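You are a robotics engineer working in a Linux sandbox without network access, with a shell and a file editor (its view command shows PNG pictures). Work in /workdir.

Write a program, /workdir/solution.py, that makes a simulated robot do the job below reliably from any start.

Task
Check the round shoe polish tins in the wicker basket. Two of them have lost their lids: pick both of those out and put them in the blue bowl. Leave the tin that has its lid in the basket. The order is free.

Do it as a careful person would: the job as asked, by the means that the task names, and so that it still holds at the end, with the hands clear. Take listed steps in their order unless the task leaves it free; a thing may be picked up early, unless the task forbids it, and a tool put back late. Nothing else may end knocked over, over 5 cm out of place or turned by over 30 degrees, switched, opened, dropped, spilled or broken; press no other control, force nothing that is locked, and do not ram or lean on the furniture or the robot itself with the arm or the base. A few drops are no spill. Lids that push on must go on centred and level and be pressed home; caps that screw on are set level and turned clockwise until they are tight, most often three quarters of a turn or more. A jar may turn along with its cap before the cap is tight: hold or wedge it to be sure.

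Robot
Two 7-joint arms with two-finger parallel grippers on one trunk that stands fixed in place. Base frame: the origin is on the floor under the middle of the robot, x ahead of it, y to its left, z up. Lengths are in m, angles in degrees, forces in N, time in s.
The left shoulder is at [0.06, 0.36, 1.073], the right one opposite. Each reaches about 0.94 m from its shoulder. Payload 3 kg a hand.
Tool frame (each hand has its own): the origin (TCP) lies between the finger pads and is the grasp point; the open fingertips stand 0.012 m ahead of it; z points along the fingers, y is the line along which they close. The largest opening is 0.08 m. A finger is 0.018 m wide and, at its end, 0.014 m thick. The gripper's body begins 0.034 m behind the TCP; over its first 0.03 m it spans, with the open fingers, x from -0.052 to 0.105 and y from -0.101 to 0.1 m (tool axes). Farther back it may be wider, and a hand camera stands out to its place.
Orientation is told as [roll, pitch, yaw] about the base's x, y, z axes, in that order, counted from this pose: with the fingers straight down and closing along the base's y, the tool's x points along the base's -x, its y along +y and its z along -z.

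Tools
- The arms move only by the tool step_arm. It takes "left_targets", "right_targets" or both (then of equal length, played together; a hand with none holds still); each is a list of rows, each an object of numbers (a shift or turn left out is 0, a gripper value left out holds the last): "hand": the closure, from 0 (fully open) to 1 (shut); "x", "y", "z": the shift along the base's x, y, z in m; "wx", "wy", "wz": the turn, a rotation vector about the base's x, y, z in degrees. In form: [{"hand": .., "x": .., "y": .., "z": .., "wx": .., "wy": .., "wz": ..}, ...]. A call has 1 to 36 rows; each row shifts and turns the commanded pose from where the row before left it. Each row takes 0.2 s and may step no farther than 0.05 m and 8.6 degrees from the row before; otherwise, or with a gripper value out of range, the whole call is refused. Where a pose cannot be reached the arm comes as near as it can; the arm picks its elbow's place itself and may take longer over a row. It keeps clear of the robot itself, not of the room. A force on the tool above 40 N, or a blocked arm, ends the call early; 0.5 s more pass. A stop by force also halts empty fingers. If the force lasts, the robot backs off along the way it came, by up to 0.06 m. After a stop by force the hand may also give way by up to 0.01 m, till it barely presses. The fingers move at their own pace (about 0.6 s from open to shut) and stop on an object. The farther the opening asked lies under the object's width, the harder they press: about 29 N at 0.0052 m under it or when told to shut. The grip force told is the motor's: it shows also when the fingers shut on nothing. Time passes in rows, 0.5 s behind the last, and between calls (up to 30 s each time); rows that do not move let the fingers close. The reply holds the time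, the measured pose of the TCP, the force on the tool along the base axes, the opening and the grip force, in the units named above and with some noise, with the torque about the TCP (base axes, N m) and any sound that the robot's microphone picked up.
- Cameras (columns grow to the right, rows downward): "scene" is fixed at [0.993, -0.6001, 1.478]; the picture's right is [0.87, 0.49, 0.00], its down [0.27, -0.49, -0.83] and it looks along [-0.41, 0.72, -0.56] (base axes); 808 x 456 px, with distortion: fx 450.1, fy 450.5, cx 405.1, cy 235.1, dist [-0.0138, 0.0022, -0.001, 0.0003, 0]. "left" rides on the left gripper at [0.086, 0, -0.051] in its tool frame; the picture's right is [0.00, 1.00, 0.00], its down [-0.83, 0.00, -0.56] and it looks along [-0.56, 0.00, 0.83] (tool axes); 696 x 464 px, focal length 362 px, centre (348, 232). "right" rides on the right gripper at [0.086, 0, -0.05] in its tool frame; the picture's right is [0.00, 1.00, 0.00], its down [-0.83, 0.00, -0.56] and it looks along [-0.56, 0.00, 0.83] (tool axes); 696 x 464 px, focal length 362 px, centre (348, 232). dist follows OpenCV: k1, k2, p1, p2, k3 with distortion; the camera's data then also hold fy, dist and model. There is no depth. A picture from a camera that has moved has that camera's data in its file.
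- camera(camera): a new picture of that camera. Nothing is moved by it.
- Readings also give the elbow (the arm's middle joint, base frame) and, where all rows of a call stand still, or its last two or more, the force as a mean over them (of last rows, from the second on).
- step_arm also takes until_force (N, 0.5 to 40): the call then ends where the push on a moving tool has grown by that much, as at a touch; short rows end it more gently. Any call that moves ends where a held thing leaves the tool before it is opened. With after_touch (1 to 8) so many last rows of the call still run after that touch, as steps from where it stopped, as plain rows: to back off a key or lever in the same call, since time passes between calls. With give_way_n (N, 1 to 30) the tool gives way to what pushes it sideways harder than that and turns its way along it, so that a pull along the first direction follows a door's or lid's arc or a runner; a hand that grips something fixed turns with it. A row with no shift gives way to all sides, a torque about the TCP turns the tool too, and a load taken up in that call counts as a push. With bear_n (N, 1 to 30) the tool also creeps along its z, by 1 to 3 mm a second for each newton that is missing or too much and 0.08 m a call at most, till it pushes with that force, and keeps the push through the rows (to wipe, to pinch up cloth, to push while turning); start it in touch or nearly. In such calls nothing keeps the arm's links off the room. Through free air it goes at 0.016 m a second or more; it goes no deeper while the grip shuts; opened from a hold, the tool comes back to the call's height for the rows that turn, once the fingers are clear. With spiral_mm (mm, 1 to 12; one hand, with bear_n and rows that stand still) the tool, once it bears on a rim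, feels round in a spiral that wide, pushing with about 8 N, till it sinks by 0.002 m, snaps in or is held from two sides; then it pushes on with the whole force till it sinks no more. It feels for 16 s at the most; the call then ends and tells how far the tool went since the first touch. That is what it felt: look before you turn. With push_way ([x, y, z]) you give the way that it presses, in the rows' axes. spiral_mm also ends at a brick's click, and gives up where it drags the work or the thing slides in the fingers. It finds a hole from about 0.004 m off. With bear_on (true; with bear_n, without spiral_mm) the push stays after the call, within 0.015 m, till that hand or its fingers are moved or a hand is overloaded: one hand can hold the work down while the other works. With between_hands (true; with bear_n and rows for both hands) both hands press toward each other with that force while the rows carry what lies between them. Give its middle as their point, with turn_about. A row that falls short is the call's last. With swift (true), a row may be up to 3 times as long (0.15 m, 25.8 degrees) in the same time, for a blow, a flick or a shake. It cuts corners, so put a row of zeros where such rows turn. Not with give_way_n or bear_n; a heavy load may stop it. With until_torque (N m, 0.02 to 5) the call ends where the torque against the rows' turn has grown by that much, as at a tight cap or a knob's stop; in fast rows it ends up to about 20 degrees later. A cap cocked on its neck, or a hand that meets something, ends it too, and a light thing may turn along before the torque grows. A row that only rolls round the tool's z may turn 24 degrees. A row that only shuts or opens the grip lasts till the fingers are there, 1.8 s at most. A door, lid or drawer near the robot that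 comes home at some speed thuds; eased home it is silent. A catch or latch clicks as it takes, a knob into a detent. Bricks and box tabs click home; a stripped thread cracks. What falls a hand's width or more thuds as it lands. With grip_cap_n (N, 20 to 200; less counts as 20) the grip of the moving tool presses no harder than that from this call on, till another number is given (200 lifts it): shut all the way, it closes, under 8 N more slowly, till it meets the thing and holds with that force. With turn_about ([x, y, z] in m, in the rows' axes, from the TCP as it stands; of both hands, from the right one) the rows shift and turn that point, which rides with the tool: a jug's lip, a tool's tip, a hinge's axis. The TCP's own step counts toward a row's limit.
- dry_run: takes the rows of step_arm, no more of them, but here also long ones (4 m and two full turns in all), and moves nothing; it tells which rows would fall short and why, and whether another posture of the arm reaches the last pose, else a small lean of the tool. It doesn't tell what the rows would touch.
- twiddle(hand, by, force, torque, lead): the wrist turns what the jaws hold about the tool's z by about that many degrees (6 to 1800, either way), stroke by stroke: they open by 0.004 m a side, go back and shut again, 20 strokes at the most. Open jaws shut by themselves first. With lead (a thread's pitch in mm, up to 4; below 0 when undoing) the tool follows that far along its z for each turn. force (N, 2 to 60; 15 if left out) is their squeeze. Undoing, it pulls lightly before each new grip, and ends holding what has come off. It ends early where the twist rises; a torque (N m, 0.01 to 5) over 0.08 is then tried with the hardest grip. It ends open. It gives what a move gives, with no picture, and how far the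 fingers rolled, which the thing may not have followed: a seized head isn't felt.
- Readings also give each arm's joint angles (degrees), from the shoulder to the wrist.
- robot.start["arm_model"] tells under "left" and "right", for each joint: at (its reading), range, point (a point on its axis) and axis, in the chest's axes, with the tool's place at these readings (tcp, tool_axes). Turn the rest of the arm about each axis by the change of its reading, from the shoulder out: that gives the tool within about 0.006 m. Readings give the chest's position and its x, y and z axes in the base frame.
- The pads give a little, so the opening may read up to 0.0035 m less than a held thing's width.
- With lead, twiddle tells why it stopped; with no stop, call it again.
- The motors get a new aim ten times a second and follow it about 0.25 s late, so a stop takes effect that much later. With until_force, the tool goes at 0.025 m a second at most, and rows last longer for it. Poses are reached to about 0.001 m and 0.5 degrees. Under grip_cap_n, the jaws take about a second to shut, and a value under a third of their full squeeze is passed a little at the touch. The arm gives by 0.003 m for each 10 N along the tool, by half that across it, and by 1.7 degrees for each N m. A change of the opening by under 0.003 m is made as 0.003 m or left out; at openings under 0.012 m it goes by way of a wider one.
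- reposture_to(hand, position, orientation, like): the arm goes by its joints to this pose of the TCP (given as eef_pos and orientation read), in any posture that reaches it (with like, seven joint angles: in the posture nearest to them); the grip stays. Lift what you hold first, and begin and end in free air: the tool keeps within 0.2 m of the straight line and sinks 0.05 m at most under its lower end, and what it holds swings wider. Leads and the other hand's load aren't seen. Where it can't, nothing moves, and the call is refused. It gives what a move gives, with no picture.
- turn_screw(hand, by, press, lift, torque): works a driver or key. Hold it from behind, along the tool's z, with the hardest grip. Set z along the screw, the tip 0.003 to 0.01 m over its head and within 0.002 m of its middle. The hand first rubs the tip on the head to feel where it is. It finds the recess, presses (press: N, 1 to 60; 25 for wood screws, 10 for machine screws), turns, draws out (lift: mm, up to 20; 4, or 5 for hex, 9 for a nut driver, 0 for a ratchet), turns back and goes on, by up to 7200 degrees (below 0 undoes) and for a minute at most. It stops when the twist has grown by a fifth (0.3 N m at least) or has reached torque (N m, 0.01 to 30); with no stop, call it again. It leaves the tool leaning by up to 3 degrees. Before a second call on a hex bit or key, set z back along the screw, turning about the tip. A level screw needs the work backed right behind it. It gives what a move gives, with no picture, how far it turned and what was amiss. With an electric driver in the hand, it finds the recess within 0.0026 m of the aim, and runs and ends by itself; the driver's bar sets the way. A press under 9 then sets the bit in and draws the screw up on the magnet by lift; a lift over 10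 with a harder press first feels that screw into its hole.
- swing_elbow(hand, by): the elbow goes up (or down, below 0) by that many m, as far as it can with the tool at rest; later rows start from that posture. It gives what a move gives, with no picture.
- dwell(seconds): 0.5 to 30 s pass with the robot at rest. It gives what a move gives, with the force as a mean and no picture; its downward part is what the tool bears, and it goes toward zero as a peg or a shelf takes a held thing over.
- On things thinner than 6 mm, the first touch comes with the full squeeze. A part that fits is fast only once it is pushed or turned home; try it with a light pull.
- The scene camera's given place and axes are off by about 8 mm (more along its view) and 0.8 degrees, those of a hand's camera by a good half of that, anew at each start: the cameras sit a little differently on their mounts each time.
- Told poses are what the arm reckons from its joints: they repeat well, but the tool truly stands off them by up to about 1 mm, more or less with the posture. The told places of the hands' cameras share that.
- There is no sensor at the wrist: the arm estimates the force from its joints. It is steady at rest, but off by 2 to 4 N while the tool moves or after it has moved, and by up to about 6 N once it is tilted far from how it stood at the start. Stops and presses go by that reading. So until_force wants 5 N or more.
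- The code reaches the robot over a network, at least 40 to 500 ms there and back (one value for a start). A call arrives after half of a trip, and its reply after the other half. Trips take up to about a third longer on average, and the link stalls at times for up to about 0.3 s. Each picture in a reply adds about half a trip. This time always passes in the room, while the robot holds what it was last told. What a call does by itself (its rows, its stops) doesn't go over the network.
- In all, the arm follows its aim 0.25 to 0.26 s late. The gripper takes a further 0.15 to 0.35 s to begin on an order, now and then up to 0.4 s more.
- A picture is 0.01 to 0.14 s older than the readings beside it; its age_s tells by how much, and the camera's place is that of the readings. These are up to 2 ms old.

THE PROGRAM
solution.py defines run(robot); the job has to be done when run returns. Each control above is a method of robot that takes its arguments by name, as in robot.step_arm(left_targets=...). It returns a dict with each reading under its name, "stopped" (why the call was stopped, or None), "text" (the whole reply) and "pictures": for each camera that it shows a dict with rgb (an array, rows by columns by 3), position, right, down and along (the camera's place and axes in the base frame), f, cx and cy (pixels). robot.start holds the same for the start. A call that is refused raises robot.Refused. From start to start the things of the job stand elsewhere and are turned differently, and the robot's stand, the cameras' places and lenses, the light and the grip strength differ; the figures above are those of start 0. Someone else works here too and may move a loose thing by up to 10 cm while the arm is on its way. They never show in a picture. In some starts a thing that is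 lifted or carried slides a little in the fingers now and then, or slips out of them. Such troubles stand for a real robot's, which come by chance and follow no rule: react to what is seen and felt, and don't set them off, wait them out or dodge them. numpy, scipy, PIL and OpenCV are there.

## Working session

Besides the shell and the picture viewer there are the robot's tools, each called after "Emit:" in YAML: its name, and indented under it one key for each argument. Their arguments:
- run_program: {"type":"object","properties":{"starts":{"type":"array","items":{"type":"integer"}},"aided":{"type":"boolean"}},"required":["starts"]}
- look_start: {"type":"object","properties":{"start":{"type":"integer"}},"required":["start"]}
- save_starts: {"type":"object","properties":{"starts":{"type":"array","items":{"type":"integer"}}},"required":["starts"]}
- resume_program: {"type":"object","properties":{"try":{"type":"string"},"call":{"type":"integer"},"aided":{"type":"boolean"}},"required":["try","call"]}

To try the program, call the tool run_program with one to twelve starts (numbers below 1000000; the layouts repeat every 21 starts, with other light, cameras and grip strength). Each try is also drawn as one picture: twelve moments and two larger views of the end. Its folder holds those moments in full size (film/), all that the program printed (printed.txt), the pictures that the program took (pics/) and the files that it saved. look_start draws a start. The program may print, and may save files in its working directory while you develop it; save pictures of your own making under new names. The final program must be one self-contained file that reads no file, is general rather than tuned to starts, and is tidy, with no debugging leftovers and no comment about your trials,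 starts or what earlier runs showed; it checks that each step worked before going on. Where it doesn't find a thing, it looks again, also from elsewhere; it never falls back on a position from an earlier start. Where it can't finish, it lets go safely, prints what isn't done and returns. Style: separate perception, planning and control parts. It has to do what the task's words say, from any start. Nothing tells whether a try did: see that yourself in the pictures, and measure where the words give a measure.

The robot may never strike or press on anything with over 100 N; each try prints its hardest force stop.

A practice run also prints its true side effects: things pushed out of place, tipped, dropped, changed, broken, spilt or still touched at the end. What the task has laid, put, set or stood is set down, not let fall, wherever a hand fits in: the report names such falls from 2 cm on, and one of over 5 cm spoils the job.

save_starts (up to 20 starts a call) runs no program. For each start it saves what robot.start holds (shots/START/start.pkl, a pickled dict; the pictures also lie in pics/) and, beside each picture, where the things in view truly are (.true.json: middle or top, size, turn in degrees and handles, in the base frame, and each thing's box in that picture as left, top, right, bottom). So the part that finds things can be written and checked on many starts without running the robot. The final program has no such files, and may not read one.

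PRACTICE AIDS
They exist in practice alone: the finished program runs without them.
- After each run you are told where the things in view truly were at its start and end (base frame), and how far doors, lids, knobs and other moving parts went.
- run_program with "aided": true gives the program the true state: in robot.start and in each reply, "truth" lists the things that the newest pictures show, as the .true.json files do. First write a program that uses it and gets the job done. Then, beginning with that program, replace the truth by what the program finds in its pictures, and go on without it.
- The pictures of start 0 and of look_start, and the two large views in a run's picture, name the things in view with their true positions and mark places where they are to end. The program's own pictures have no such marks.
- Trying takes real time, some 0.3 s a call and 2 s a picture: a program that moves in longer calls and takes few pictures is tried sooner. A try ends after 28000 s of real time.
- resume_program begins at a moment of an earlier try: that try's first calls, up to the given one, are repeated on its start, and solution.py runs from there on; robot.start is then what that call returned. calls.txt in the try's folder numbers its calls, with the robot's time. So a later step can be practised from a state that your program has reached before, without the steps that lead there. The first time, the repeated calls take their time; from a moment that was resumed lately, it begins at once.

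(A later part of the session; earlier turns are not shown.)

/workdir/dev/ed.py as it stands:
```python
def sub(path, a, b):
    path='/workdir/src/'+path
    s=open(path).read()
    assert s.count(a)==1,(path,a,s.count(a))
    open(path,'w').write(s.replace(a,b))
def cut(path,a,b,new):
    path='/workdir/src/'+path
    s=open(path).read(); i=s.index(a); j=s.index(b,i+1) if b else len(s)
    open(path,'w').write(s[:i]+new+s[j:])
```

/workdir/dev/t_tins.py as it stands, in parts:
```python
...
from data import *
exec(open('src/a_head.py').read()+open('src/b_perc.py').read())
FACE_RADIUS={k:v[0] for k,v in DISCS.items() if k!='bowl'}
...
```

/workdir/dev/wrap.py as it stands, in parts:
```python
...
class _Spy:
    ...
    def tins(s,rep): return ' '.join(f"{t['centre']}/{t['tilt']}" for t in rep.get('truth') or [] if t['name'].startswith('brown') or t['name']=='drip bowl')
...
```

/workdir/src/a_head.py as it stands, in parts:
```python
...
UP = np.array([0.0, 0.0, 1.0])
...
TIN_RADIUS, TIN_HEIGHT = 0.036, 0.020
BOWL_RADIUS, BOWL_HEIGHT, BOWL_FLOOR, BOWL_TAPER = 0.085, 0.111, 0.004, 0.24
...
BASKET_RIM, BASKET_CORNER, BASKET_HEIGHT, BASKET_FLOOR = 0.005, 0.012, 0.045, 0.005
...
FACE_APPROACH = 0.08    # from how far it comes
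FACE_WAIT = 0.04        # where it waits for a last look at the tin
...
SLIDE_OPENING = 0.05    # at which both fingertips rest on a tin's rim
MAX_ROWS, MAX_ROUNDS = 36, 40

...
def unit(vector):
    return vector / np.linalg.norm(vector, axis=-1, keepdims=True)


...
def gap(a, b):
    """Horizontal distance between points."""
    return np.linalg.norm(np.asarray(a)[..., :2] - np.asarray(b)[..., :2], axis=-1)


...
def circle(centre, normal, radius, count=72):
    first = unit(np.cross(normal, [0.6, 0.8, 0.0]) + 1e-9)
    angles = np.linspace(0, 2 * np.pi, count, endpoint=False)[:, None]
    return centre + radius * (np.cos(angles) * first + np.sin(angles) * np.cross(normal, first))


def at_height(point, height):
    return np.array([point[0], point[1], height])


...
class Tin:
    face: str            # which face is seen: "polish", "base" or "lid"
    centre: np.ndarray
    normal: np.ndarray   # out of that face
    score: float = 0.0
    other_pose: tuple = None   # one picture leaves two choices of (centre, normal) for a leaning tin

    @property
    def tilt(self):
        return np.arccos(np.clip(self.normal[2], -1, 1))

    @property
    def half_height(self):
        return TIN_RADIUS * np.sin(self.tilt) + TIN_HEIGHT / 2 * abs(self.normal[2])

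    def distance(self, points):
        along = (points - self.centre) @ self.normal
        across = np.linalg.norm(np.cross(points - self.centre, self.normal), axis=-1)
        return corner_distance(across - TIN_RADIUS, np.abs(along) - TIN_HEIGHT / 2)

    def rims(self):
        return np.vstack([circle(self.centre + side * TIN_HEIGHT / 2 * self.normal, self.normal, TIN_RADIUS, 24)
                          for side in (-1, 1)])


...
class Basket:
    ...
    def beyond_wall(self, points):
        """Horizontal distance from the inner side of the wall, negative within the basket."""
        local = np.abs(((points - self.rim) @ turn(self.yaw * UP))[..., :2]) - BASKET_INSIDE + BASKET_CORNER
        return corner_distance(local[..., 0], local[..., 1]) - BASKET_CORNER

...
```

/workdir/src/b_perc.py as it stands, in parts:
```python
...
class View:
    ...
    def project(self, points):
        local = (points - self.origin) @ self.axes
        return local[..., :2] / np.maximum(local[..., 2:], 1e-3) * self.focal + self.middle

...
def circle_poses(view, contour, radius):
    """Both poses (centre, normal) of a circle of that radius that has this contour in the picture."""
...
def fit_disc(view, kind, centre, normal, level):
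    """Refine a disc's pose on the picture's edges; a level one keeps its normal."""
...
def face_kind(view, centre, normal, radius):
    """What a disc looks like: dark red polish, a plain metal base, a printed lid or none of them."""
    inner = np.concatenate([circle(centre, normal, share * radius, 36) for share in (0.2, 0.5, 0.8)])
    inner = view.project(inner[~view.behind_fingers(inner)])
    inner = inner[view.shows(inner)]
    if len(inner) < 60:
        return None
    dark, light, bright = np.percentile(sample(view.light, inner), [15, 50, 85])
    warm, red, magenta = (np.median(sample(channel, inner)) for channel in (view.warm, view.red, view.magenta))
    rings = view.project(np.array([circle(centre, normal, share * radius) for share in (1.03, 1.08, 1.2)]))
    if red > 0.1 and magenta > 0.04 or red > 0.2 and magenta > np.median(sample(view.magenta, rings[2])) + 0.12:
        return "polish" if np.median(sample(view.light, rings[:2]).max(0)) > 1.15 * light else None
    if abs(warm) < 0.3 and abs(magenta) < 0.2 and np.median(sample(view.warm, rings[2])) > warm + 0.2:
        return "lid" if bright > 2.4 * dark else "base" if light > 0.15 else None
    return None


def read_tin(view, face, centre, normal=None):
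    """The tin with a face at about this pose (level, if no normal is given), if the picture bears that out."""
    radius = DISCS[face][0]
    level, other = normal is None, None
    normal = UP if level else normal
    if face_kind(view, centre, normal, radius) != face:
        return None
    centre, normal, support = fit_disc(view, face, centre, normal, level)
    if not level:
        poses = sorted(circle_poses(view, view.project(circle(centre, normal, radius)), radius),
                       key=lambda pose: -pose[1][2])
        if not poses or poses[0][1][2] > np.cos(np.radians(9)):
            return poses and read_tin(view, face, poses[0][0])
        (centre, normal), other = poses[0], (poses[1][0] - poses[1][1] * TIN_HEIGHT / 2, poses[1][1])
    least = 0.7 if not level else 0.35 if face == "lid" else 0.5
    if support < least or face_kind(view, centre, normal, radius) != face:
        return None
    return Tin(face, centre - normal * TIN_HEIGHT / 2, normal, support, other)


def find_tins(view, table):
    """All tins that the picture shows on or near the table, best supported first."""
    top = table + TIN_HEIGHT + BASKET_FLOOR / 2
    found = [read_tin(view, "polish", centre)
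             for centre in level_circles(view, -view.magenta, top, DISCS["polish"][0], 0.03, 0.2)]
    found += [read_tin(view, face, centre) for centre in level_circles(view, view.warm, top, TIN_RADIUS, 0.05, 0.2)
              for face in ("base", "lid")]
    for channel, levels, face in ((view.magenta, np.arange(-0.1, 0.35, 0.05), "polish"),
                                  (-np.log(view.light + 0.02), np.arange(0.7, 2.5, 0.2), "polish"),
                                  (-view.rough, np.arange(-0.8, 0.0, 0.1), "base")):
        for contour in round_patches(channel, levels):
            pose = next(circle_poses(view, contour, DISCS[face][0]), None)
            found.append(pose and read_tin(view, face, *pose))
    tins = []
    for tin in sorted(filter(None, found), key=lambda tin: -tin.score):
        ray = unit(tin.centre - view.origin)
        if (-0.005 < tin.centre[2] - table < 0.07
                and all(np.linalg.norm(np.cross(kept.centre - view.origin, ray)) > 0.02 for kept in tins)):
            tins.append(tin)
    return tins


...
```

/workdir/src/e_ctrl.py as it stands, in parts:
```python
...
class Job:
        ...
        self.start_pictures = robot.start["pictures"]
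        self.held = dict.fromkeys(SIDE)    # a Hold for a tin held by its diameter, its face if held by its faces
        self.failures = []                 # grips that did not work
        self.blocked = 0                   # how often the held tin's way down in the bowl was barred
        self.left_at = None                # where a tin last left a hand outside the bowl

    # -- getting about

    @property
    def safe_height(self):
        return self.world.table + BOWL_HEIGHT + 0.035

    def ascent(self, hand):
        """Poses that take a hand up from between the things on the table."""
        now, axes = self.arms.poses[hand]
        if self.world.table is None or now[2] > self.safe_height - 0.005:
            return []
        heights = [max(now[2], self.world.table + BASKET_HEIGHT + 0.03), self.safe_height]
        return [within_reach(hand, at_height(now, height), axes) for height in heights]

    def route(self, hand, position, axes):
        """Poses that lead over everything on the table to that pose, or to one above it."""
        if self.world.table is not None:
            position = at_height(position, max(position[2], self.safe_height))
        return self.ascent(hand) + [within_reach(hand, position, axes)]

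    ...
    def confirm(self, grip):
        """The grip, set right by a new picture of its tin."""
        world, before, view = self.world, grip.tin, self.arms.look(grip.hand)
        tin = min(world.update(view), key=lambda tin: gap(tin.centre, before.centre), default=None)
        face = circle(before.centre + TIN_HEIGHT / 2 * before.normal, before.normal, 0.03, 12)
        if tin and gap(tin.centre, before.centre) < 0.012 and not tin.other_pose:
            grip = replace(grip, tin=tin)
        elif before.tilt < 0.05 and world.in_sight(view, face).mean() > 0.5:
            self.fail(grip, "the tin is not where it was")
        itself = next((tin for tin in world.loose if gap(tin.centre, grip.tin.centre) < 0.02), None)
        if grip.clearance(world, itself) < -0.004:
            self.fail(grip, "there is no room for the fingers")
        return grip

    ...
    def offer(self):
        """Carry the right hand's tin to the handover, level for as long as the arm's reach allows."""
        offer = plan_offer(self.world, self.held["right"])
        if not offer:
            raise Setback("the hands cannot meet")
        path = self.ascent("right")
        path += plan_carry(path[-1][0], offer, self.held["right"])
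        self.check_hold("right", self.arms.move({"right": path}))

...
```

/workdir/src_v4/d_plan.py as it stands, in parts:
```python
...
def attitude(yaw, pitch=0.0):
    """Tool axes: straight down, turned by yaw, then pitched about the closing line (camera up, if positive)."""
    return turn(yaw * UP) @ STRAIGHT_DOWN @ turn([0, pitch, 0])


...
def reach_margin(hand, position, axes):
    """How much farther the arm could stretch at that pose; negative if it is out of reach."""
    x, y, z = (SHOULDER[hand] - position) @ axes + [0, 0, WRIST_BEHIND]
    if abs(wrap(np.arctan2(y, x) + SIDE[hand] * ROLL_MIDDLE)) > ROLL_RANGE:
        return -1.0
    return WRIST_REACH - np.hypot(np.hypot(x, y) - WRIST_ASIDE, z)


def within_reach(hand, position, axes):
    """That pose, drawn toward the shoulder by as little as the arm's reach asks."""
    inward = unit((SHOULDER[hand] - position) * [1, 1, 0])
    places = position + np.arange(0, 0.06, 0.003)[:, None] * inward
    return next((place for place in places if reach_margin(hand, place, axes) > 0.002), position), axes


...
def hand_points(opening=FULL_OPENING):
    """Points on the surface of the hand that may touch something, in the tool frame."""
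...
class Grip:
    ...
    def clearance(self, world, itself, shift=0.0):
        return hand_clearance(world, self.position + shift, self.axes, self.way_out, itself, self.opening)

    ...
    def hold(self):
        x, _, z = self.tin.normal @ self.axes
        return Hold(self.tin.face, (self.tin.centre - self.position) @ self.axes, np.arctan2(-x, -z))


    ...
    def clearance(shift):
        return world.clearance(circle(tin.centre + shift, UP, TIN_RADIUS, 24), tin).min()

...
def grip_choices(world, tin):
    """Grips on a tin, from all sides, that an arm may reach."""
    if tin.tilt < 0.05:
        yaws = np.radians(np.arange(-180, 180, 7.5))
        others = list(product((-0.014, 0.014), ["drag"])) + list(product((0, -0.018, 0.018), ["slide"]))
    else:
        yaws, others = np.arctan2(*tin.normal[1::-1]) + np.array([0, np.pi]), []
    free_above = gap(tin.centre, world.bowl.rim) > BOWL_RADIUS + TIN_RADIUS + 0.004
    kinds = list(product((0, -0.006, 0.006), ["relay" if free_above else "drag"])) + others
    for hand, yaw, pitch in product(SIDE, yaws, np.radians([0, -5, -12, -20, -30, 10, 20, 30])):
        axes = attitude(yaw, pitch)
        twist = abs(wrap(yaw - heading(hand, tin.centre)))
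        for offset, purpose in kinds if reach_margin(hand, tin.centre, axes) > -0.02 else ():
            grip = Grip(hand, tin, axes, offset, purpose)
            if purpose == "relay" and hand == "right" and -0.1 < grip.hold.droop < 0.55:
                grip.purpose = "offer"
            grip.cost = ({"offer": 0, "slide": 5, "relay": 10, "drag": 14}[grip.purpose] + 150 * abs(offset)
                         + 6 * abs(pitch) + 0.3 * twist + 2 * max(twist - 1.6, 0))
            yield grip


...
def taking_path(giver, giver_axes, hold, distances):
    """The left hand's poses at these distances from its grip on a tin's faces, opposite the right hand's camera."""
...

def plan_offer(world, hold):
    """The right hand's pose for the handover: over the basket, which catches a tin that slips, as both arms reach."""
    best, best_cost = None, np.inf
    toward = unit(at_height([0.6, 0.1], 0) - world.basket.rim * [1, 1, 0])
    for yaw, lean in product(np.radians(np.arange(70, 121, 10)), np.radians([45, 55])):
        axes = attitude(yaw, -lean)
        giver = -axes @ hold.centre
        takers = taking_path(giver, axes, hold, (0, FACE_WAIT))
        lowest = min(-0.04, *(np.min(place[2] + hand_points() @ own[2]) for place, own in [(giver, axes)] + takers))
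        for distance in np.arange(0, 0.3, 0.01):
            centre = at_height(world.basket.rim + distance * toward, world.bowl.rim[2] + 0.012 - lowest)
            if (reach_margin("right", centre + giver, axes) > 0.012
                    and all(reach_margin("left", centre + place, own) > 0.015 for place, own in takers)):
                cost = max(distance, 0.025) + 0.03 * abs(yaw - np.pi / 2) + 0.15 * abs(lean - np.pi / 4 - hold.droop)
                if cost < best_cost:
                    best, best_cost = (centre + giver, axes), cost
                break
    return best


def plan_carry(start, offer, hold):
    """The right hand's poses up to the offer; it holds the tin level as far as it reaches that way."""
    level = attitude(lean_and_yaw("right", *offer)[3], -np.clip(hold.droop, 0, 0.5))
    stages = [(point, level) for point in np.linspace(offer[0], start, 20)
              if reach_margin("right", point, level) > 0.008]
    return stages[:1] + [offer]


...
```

View /tmp/m.png

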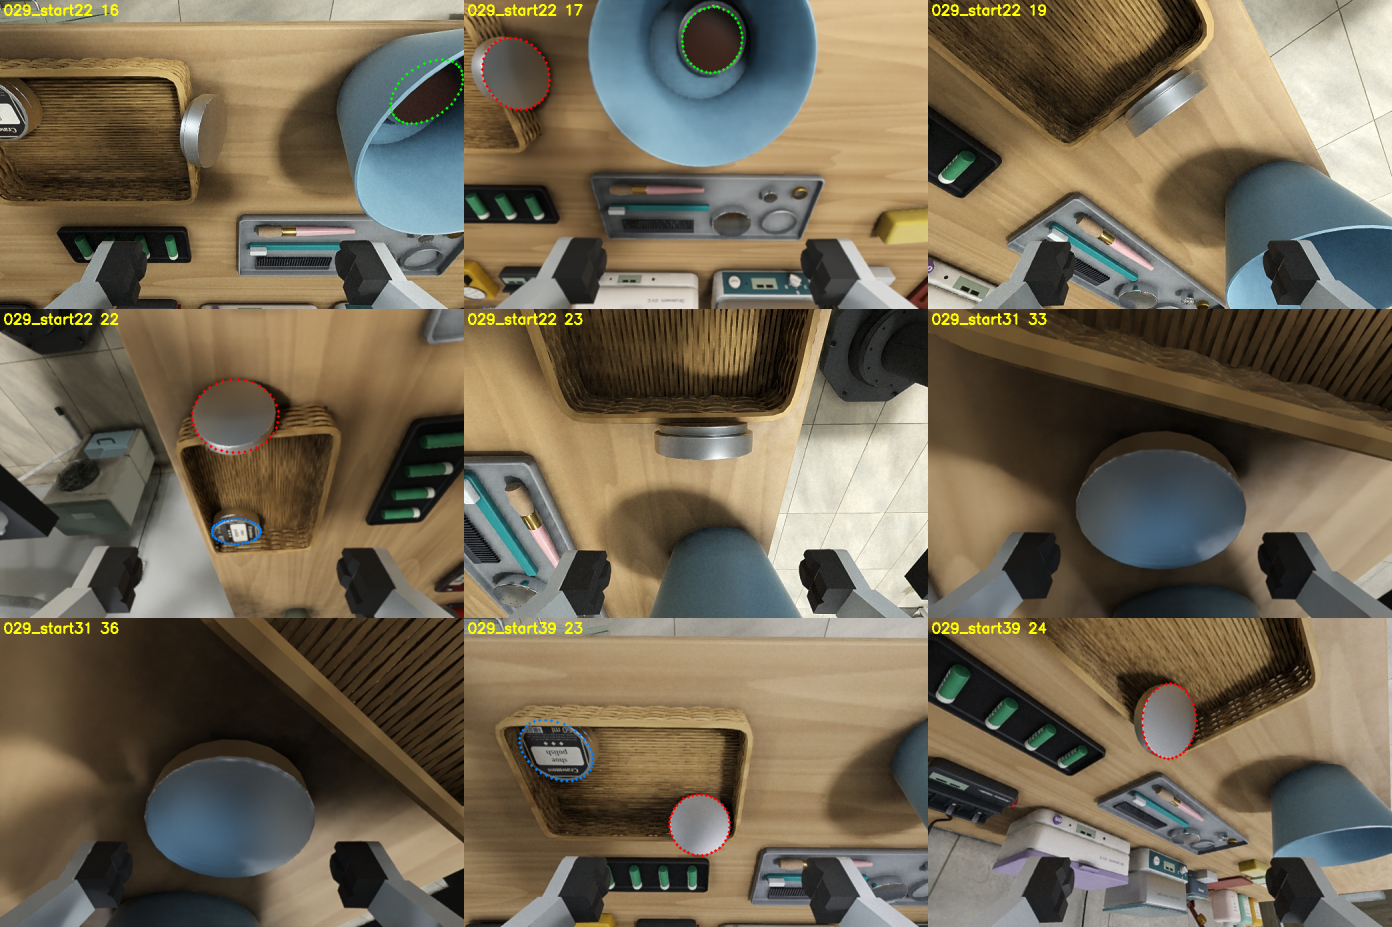

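```bash
cd /workdir; rm -rf src_v5; cp -r src src_v5; python3 - <<'E'
import sys; sys.path.insert(0,'dev')
from ed import *
sub('a_head.py','MAX_ROWS, MAX_ROUNDS = 36, 40','MAX_ROWS, MAX_ROUNDS = 36, 60')
sub('a_head.py','two choices of (centre, normal) for a leaning tin','two choices of (centre, normal), till it is settled')
sub('b_perc.py','if abs(warm) < 0.3 and abs(magenta)','if -0.7 < warm < 0.3 and abs(magenta)')
cut('b_perc.py','    level, other = normal is None','def find_tins','''    level = normal is None
    normal = UP if level else normal
    if face_kind(view, centre, normal, radius) != face:
        return None
    centre, normal, support = fit_disc(view, face, centre, normal, level)
    poses = sorted(circle_poses(view, view.project(circle(centre, normal, radius)), radius), key=lambda p: -p[1][2])
    if not poses:
        return None
    if not level:
        centre, normal = poses[0]
        if normal[2] > np.cos(np.radians(9)):
            return read_tin(view, face, centre)
    least = 0.7 if not level else 0.35 if face == "lid" else 0.5
    if support < least or face_kind(view, centre, normal, radius) != face:
        return None
    steeper = poses[1][0] - poses[1][1] * TIN_HEIGHT / 2, poses[1][1]
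    return Tin(face, centre - normal * TIN_HEIGHT / 2, normal, support, steeper)


''')
sub('b_perc.py','''            tins.append(tin)
''','''            lies_flat = tin.is_level and tin.centre[2] - table < 0.027
            tins.append(replace(tin, other_pose=None) if lies_flat else tin)
''')
sub('a_head.py','''    @property
    def half_height''','''    @property
    def is_level(self):
        return self.tilt < 0.05

    @property
    def half_height''')
sub('d_plan.py','if tin.tilt < 0.05:','if tin.is_level:')
sub('e_ctrl.py','elif before.tilt < 0.05 and','elif before.is_level and')
cut('d_plan.py','def plan_offer','def plan_carry','''def lowest_free_height(world, place, points):
    """How low these points may be held over that place, with some allowance for a bowl that has been moved."""
    for height in world.basket.rim[2] + 0.015 - points[:, 2].min() + np.arange(0, 0.075, 0.005):
        held = at_height(place, height) + points
        near_bowl = gap(held, world.bowl.rim) < BOWL_RADIUS + 0.05
        if world.clearance(held).min() > 0.012 and np.all(held[near_bowl, 2] > world.bowl.rim[2] + 0.012):
            break
    return height


def plan_offer(world, hold):
    """The right hand's pose for the handover: low over the basket, which catches a tin that slips."""
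    best, best_cost = None, np.inf
    toward = unit(at_height([0.6, 0.1], 0) - world.basket.rim * [1, 1, 0])
    for yaw, lean in product(np.radians(np.arange(70, 121, 10)), np.radians([45, 55])):
        axes = attitude(yaw, -lean)
        giver = -axes @ hold.centre
        takers = taking_path(giver, axes, hold, (0, FACE_WAIT, FACE_APPROACH))
        points = np.vstack([place + hand_points() @ own.T for place, own in [(giver, axes)] + takers] + [-0.04 * UP])
        for distance in np.arange(0.01, 0.3, 0.01):
            place = world.basket.rim + distance * toward
            centre = at_height(place, lowest_free_height(world, place, points))
            if (reach_margin("right", centre + giver, axes) > 0.012
                    and all(reach_margin("left", centre + place, own) > 0.015 for place, own in takers[:2])):
                cost = distance + 0.03 * abs(yaw - np.pi / 2) + 0.15 * abs(lean - np.pi / 4 - hold.droop)
                if cost < best_cost:
                    best, best_cost = (centre + giver, axes), cost
                break
    return best


''')
cut('e_ctrl.py','    def ascent','    def route','''    def ascent(self, hand, top=None):
        """Poses that take a hand up from between the things on the table, by default to above them all."""
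        now, axes = self.arms.poses[hand]
        if self.world.table is None or now[2] > self.safe_height - 0.005:
            return []
        heights = [max(now[2], self.world.table + BASKET_HEIGHT + 0.03), top or self.safe_height]
        return [within_reach(hand, at_height(now, height), axes) for height in heights]

''')
sub('e_ctrl.py','''        path = self.ascent("right")
''','''        from_basket = self.world.basket.beyond_wall(self.arms.poses["right"][0]) < 0
        path = self.ascent("right", offer[0][2] if from_basket else None)
''')
E
OMP_NUM_THREADS=1 python3 dev/t_plan.py | sed -E 's/ right offer rel\[[^]]*\]//g' | cut -c1-170; rm /tmp/base.pkl; OMP_NUM_THREADS=1 python3 dev/t_base.py | cut -c1-900
```

```text
0 [ 0.82 -0.15] [0.78 0.23] yaw-45 pitch0 off0 cl5.8 cost0.3  | yaw15 pitch0 off6 cl8.0 cost0.9  | H -0.048 0.967 100.0 45.0 0.5
1 [ 0.75 -0.2 ] [0.71 0.13] yaw-45 pitch0 off0 cl5.8 cost0.3  | yaw8 pitch0 off0 cl8.0 cost0.0  | H -0.071 0.967 100.0 45.0 0.5
2 [ 0.7 -0.1] [0.7  0.18] yaw-45 pitch0 off0 cl5.8 cost0.4  | yaw23 pitch0 off0 cl8.0 cost0.0  | H -0.07 0.972 90.0 45.0 0.5
3 [ 0.71 -0.1 ] [0.72 0.24] yaw-45 pitch0 off0 cl5.8 cost0.4  | yaw23 pitch0 off0 cl8.0 cost0.0  | H -0.07 0.967 90.0 45.0 0.5
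4 [ 0.72 -0.2 ] [0.74 0.24] yaw-45 pitch0 off0 cl5.8 cost0.3  | yaw15 pitch0 off0 cl8.0 cost0.0  | H -0.071 0.967 90.0 45.0 0.5
5 [ 0.78 -0.15] [0.77 0.26] yaw-45 pitch0 off0 cl5.8 cost0.3  | yaw15 pitch0 off0 cl8.0 cost0.0  | H -0.069 0.967 100.0 45.0 0.4
6 [ 0.71 -0.15] [0.73 0.29] yaw-45 pitch0 off0 cl5.8 cost0.4  | yaw15 pitch0 off0 cl8.0 cost0.0  | H -0.07 0.967 90.0 45.0 0.5
7 [ 0.66 -0.2 ] [0.66 0.19] yaw-45 pitch0 off0 cl5.8 cost0.3  | yaw15 pitch0 off0 cl8.0 cost0.0  | H -0.073 0.967 90.0 45.0 0.5
8 [ 0.69 -0.15] [0.68 0.26] yaw-45 pitch0 off0 cl5.8 cost0.4  | yaw15 pitch0 off0 cl8.0 cost0.0  | H -0.071 0.967 90.0 45.0 0.5
9 [ 0.73 -0.16] [0.68 0.36] yaw-45 pitch0 off0 cl5.8 cost0.3  | yaw15 pitch0 off0 cl8.0 cost0.0  | H -0.07 0.967 90.0 45.0 0.5
10 [ 0.73 -0.16] [0.68 0.15] yaw-45 pitch0 off0 cl5.8 cost0.3  | yaw15 pitch0 off0 cl8.0 cost0.0  | H -0.07 0.967 90.0 45.0 0.5
11 [ 0.78 -0.15] [0.77 0.24] yaw-45 pitch0 off0 cl5.8 cost0.3  | yaw15 pitch0 off0 cl8.0 cost0.0  | H -0.069 0.967 100.0 45.0 0.5
12 [ 0.76 -0.15] [0.73 0.12] yaw-45 pitch0 off0 cl5.8 cost0.3  | yaw15 pitch0 off0 cl8.0 cost0.0  | H -0.069 0.997 90.0 45.0 0.6
13 [ 0.78 -0.09] [0.75 0.22] yaw-45 pitch0 off0 cl5.8 cost0.4  | yaw15 pitch0 off0 cl8.0 cost0.0  | H -0.068 0.967 90.0 45.0 0.5
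14 [ 0.73 -0.15] [0.72 0.24] yaw-45 pitch0 off0 cl5.8 cost0.4  | yaw15 pitch0 off0 cl8.0 cost0.0  | H -0.07 0.967 90.0 45.0 0.5
15 [ 0.73 -0.1 ] [0.72 0.26] yaw-45 pitch0 off0 cl5.8 cost0.4  | yaw22 pitch0 off0 cl8.0 cost0.0  | H -0.069 0.967 90.0 45.0 0.4
16 [ 0.78 -0.15] [0.69 0.31] yaw-45 pitch0 off0 cl5.8 cost0.3  | yaw15 pitch0 off0 cl8.0 cost0.0  | H -0.069 0.967 100.0 45.0 0.5
17 [ 0.69 -0.2 ] [0.69 0.24] yaw-45 pitch0 off0 cl5.8 cost0.3  | yaw15 pitch0 off0 cl8.0 cost0.0  | H -0.072 0.967 90.0 45.0 0.5
18 [ 0.83 -0.23] [0.8  0.13] yaw-45 pitch0 off0 cl5.8 cost0.3  | yaw7 pitch0 off0 cl8.0 cost0.0  | H -0.03 0.972 110.0 45.0 0.6
19 [ 0.65 -0.1 ] [0.68 0.15] yaw-45 pitch0 off0 cl5.8 cost0.4  | yaw22 pitch0 off0 cl8.0 cost0.0  | H -0.072 1.017 90.0 45.0 0.5
388
[(('base', False, 'face'), 3), (('base', False, 'ok'), 135), (('base', True, 'miss'), 82), (('base', True, 'ok'), 80), (('base', True, 'tilt'), 1), (('polish', True, 'miss'), 18), (('polish', True, 'ok'), 69)]
Counter({('029_start35', 'base', True, 'miss'): 21, ('029_start22', 'base', True, 'miss'): 18, ('028_start29', 'base', True, 'miss'): 10, ('028_start36', 'base', True, 'miss'): 10, ('023_start12', 'polish', True, 'miss'): 7, ('011_start0', 'base', True, 'miss'): 6, ('011_start9', 'base', True, 'miss'): 6, ('016_start93', 'polish', True, 'miss'): 6, ('029_start31', 'base', True, 'miss'): 6, ('023_start2', 'base', True, 'miss'): 2, ('023_start7', 'polish', True, 'miss'): 2, ('025_start2', 'base', True, 'miss'): 2, ('028_start27', 'base', False, 'face'): 2, ('023_start3', 'polish', True, 'miss'): 1, ('025_start2', 'polish', True, 'miss'): 1, ('027_start12', 'polish', True, 'miss'): 1, ('028_start25', 'base', True, 'miss'): 1, ('028_start27', 'base', True, 'tilt'): 1, ('028_start32', 'base', False, 'face'):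 1})
0 37 [ 1.2e-01 -3.2e-01  9.6e-01  2.9e-01  6.7e-01  9.2e-01  1.8e+02] [0.01 0.74 0.92 1.1  1.14 0.09 0.  ]
0 2 [  0.13  -0.12   1.17   1.5    1.73   0.95 116.  ] [0.   0.58 0.42 0.13 0.04 0.02 6.  ]
0.14 48 [ 2.0e-01 -1.0e-01  1.5e-01  6.7e-01  6.4e-01  8.9e-01  1.8e+02] [0.01 0.81 1.07 1.78 1.76 0.1  0.  ]
0.14 43 [ 2.00e-01  8.00e-02  6.50e-01 -2.30e-01 -2.50e-01  8.50e-01  1.55e+02] [1.000e-02 6.400e-01 9.900e-01 1.390e+00 1.450e+00 1.000e-01 1.627e+01]
0.22 53 [  0.26   0.36   0.34   0.53   0.5    0.81 180.  ] [0.02 0.7  1.38 1.7  1.69 0.08 0.  ]
0.22 36 [ 2.60e-01  1.90e-01  1.00e+00 -1.50e-01 -1.00e-02  8.60e-01  1.36e+02] [ 0.03  1.05  1.47  3.05  3.28  0.09 16.57]
```

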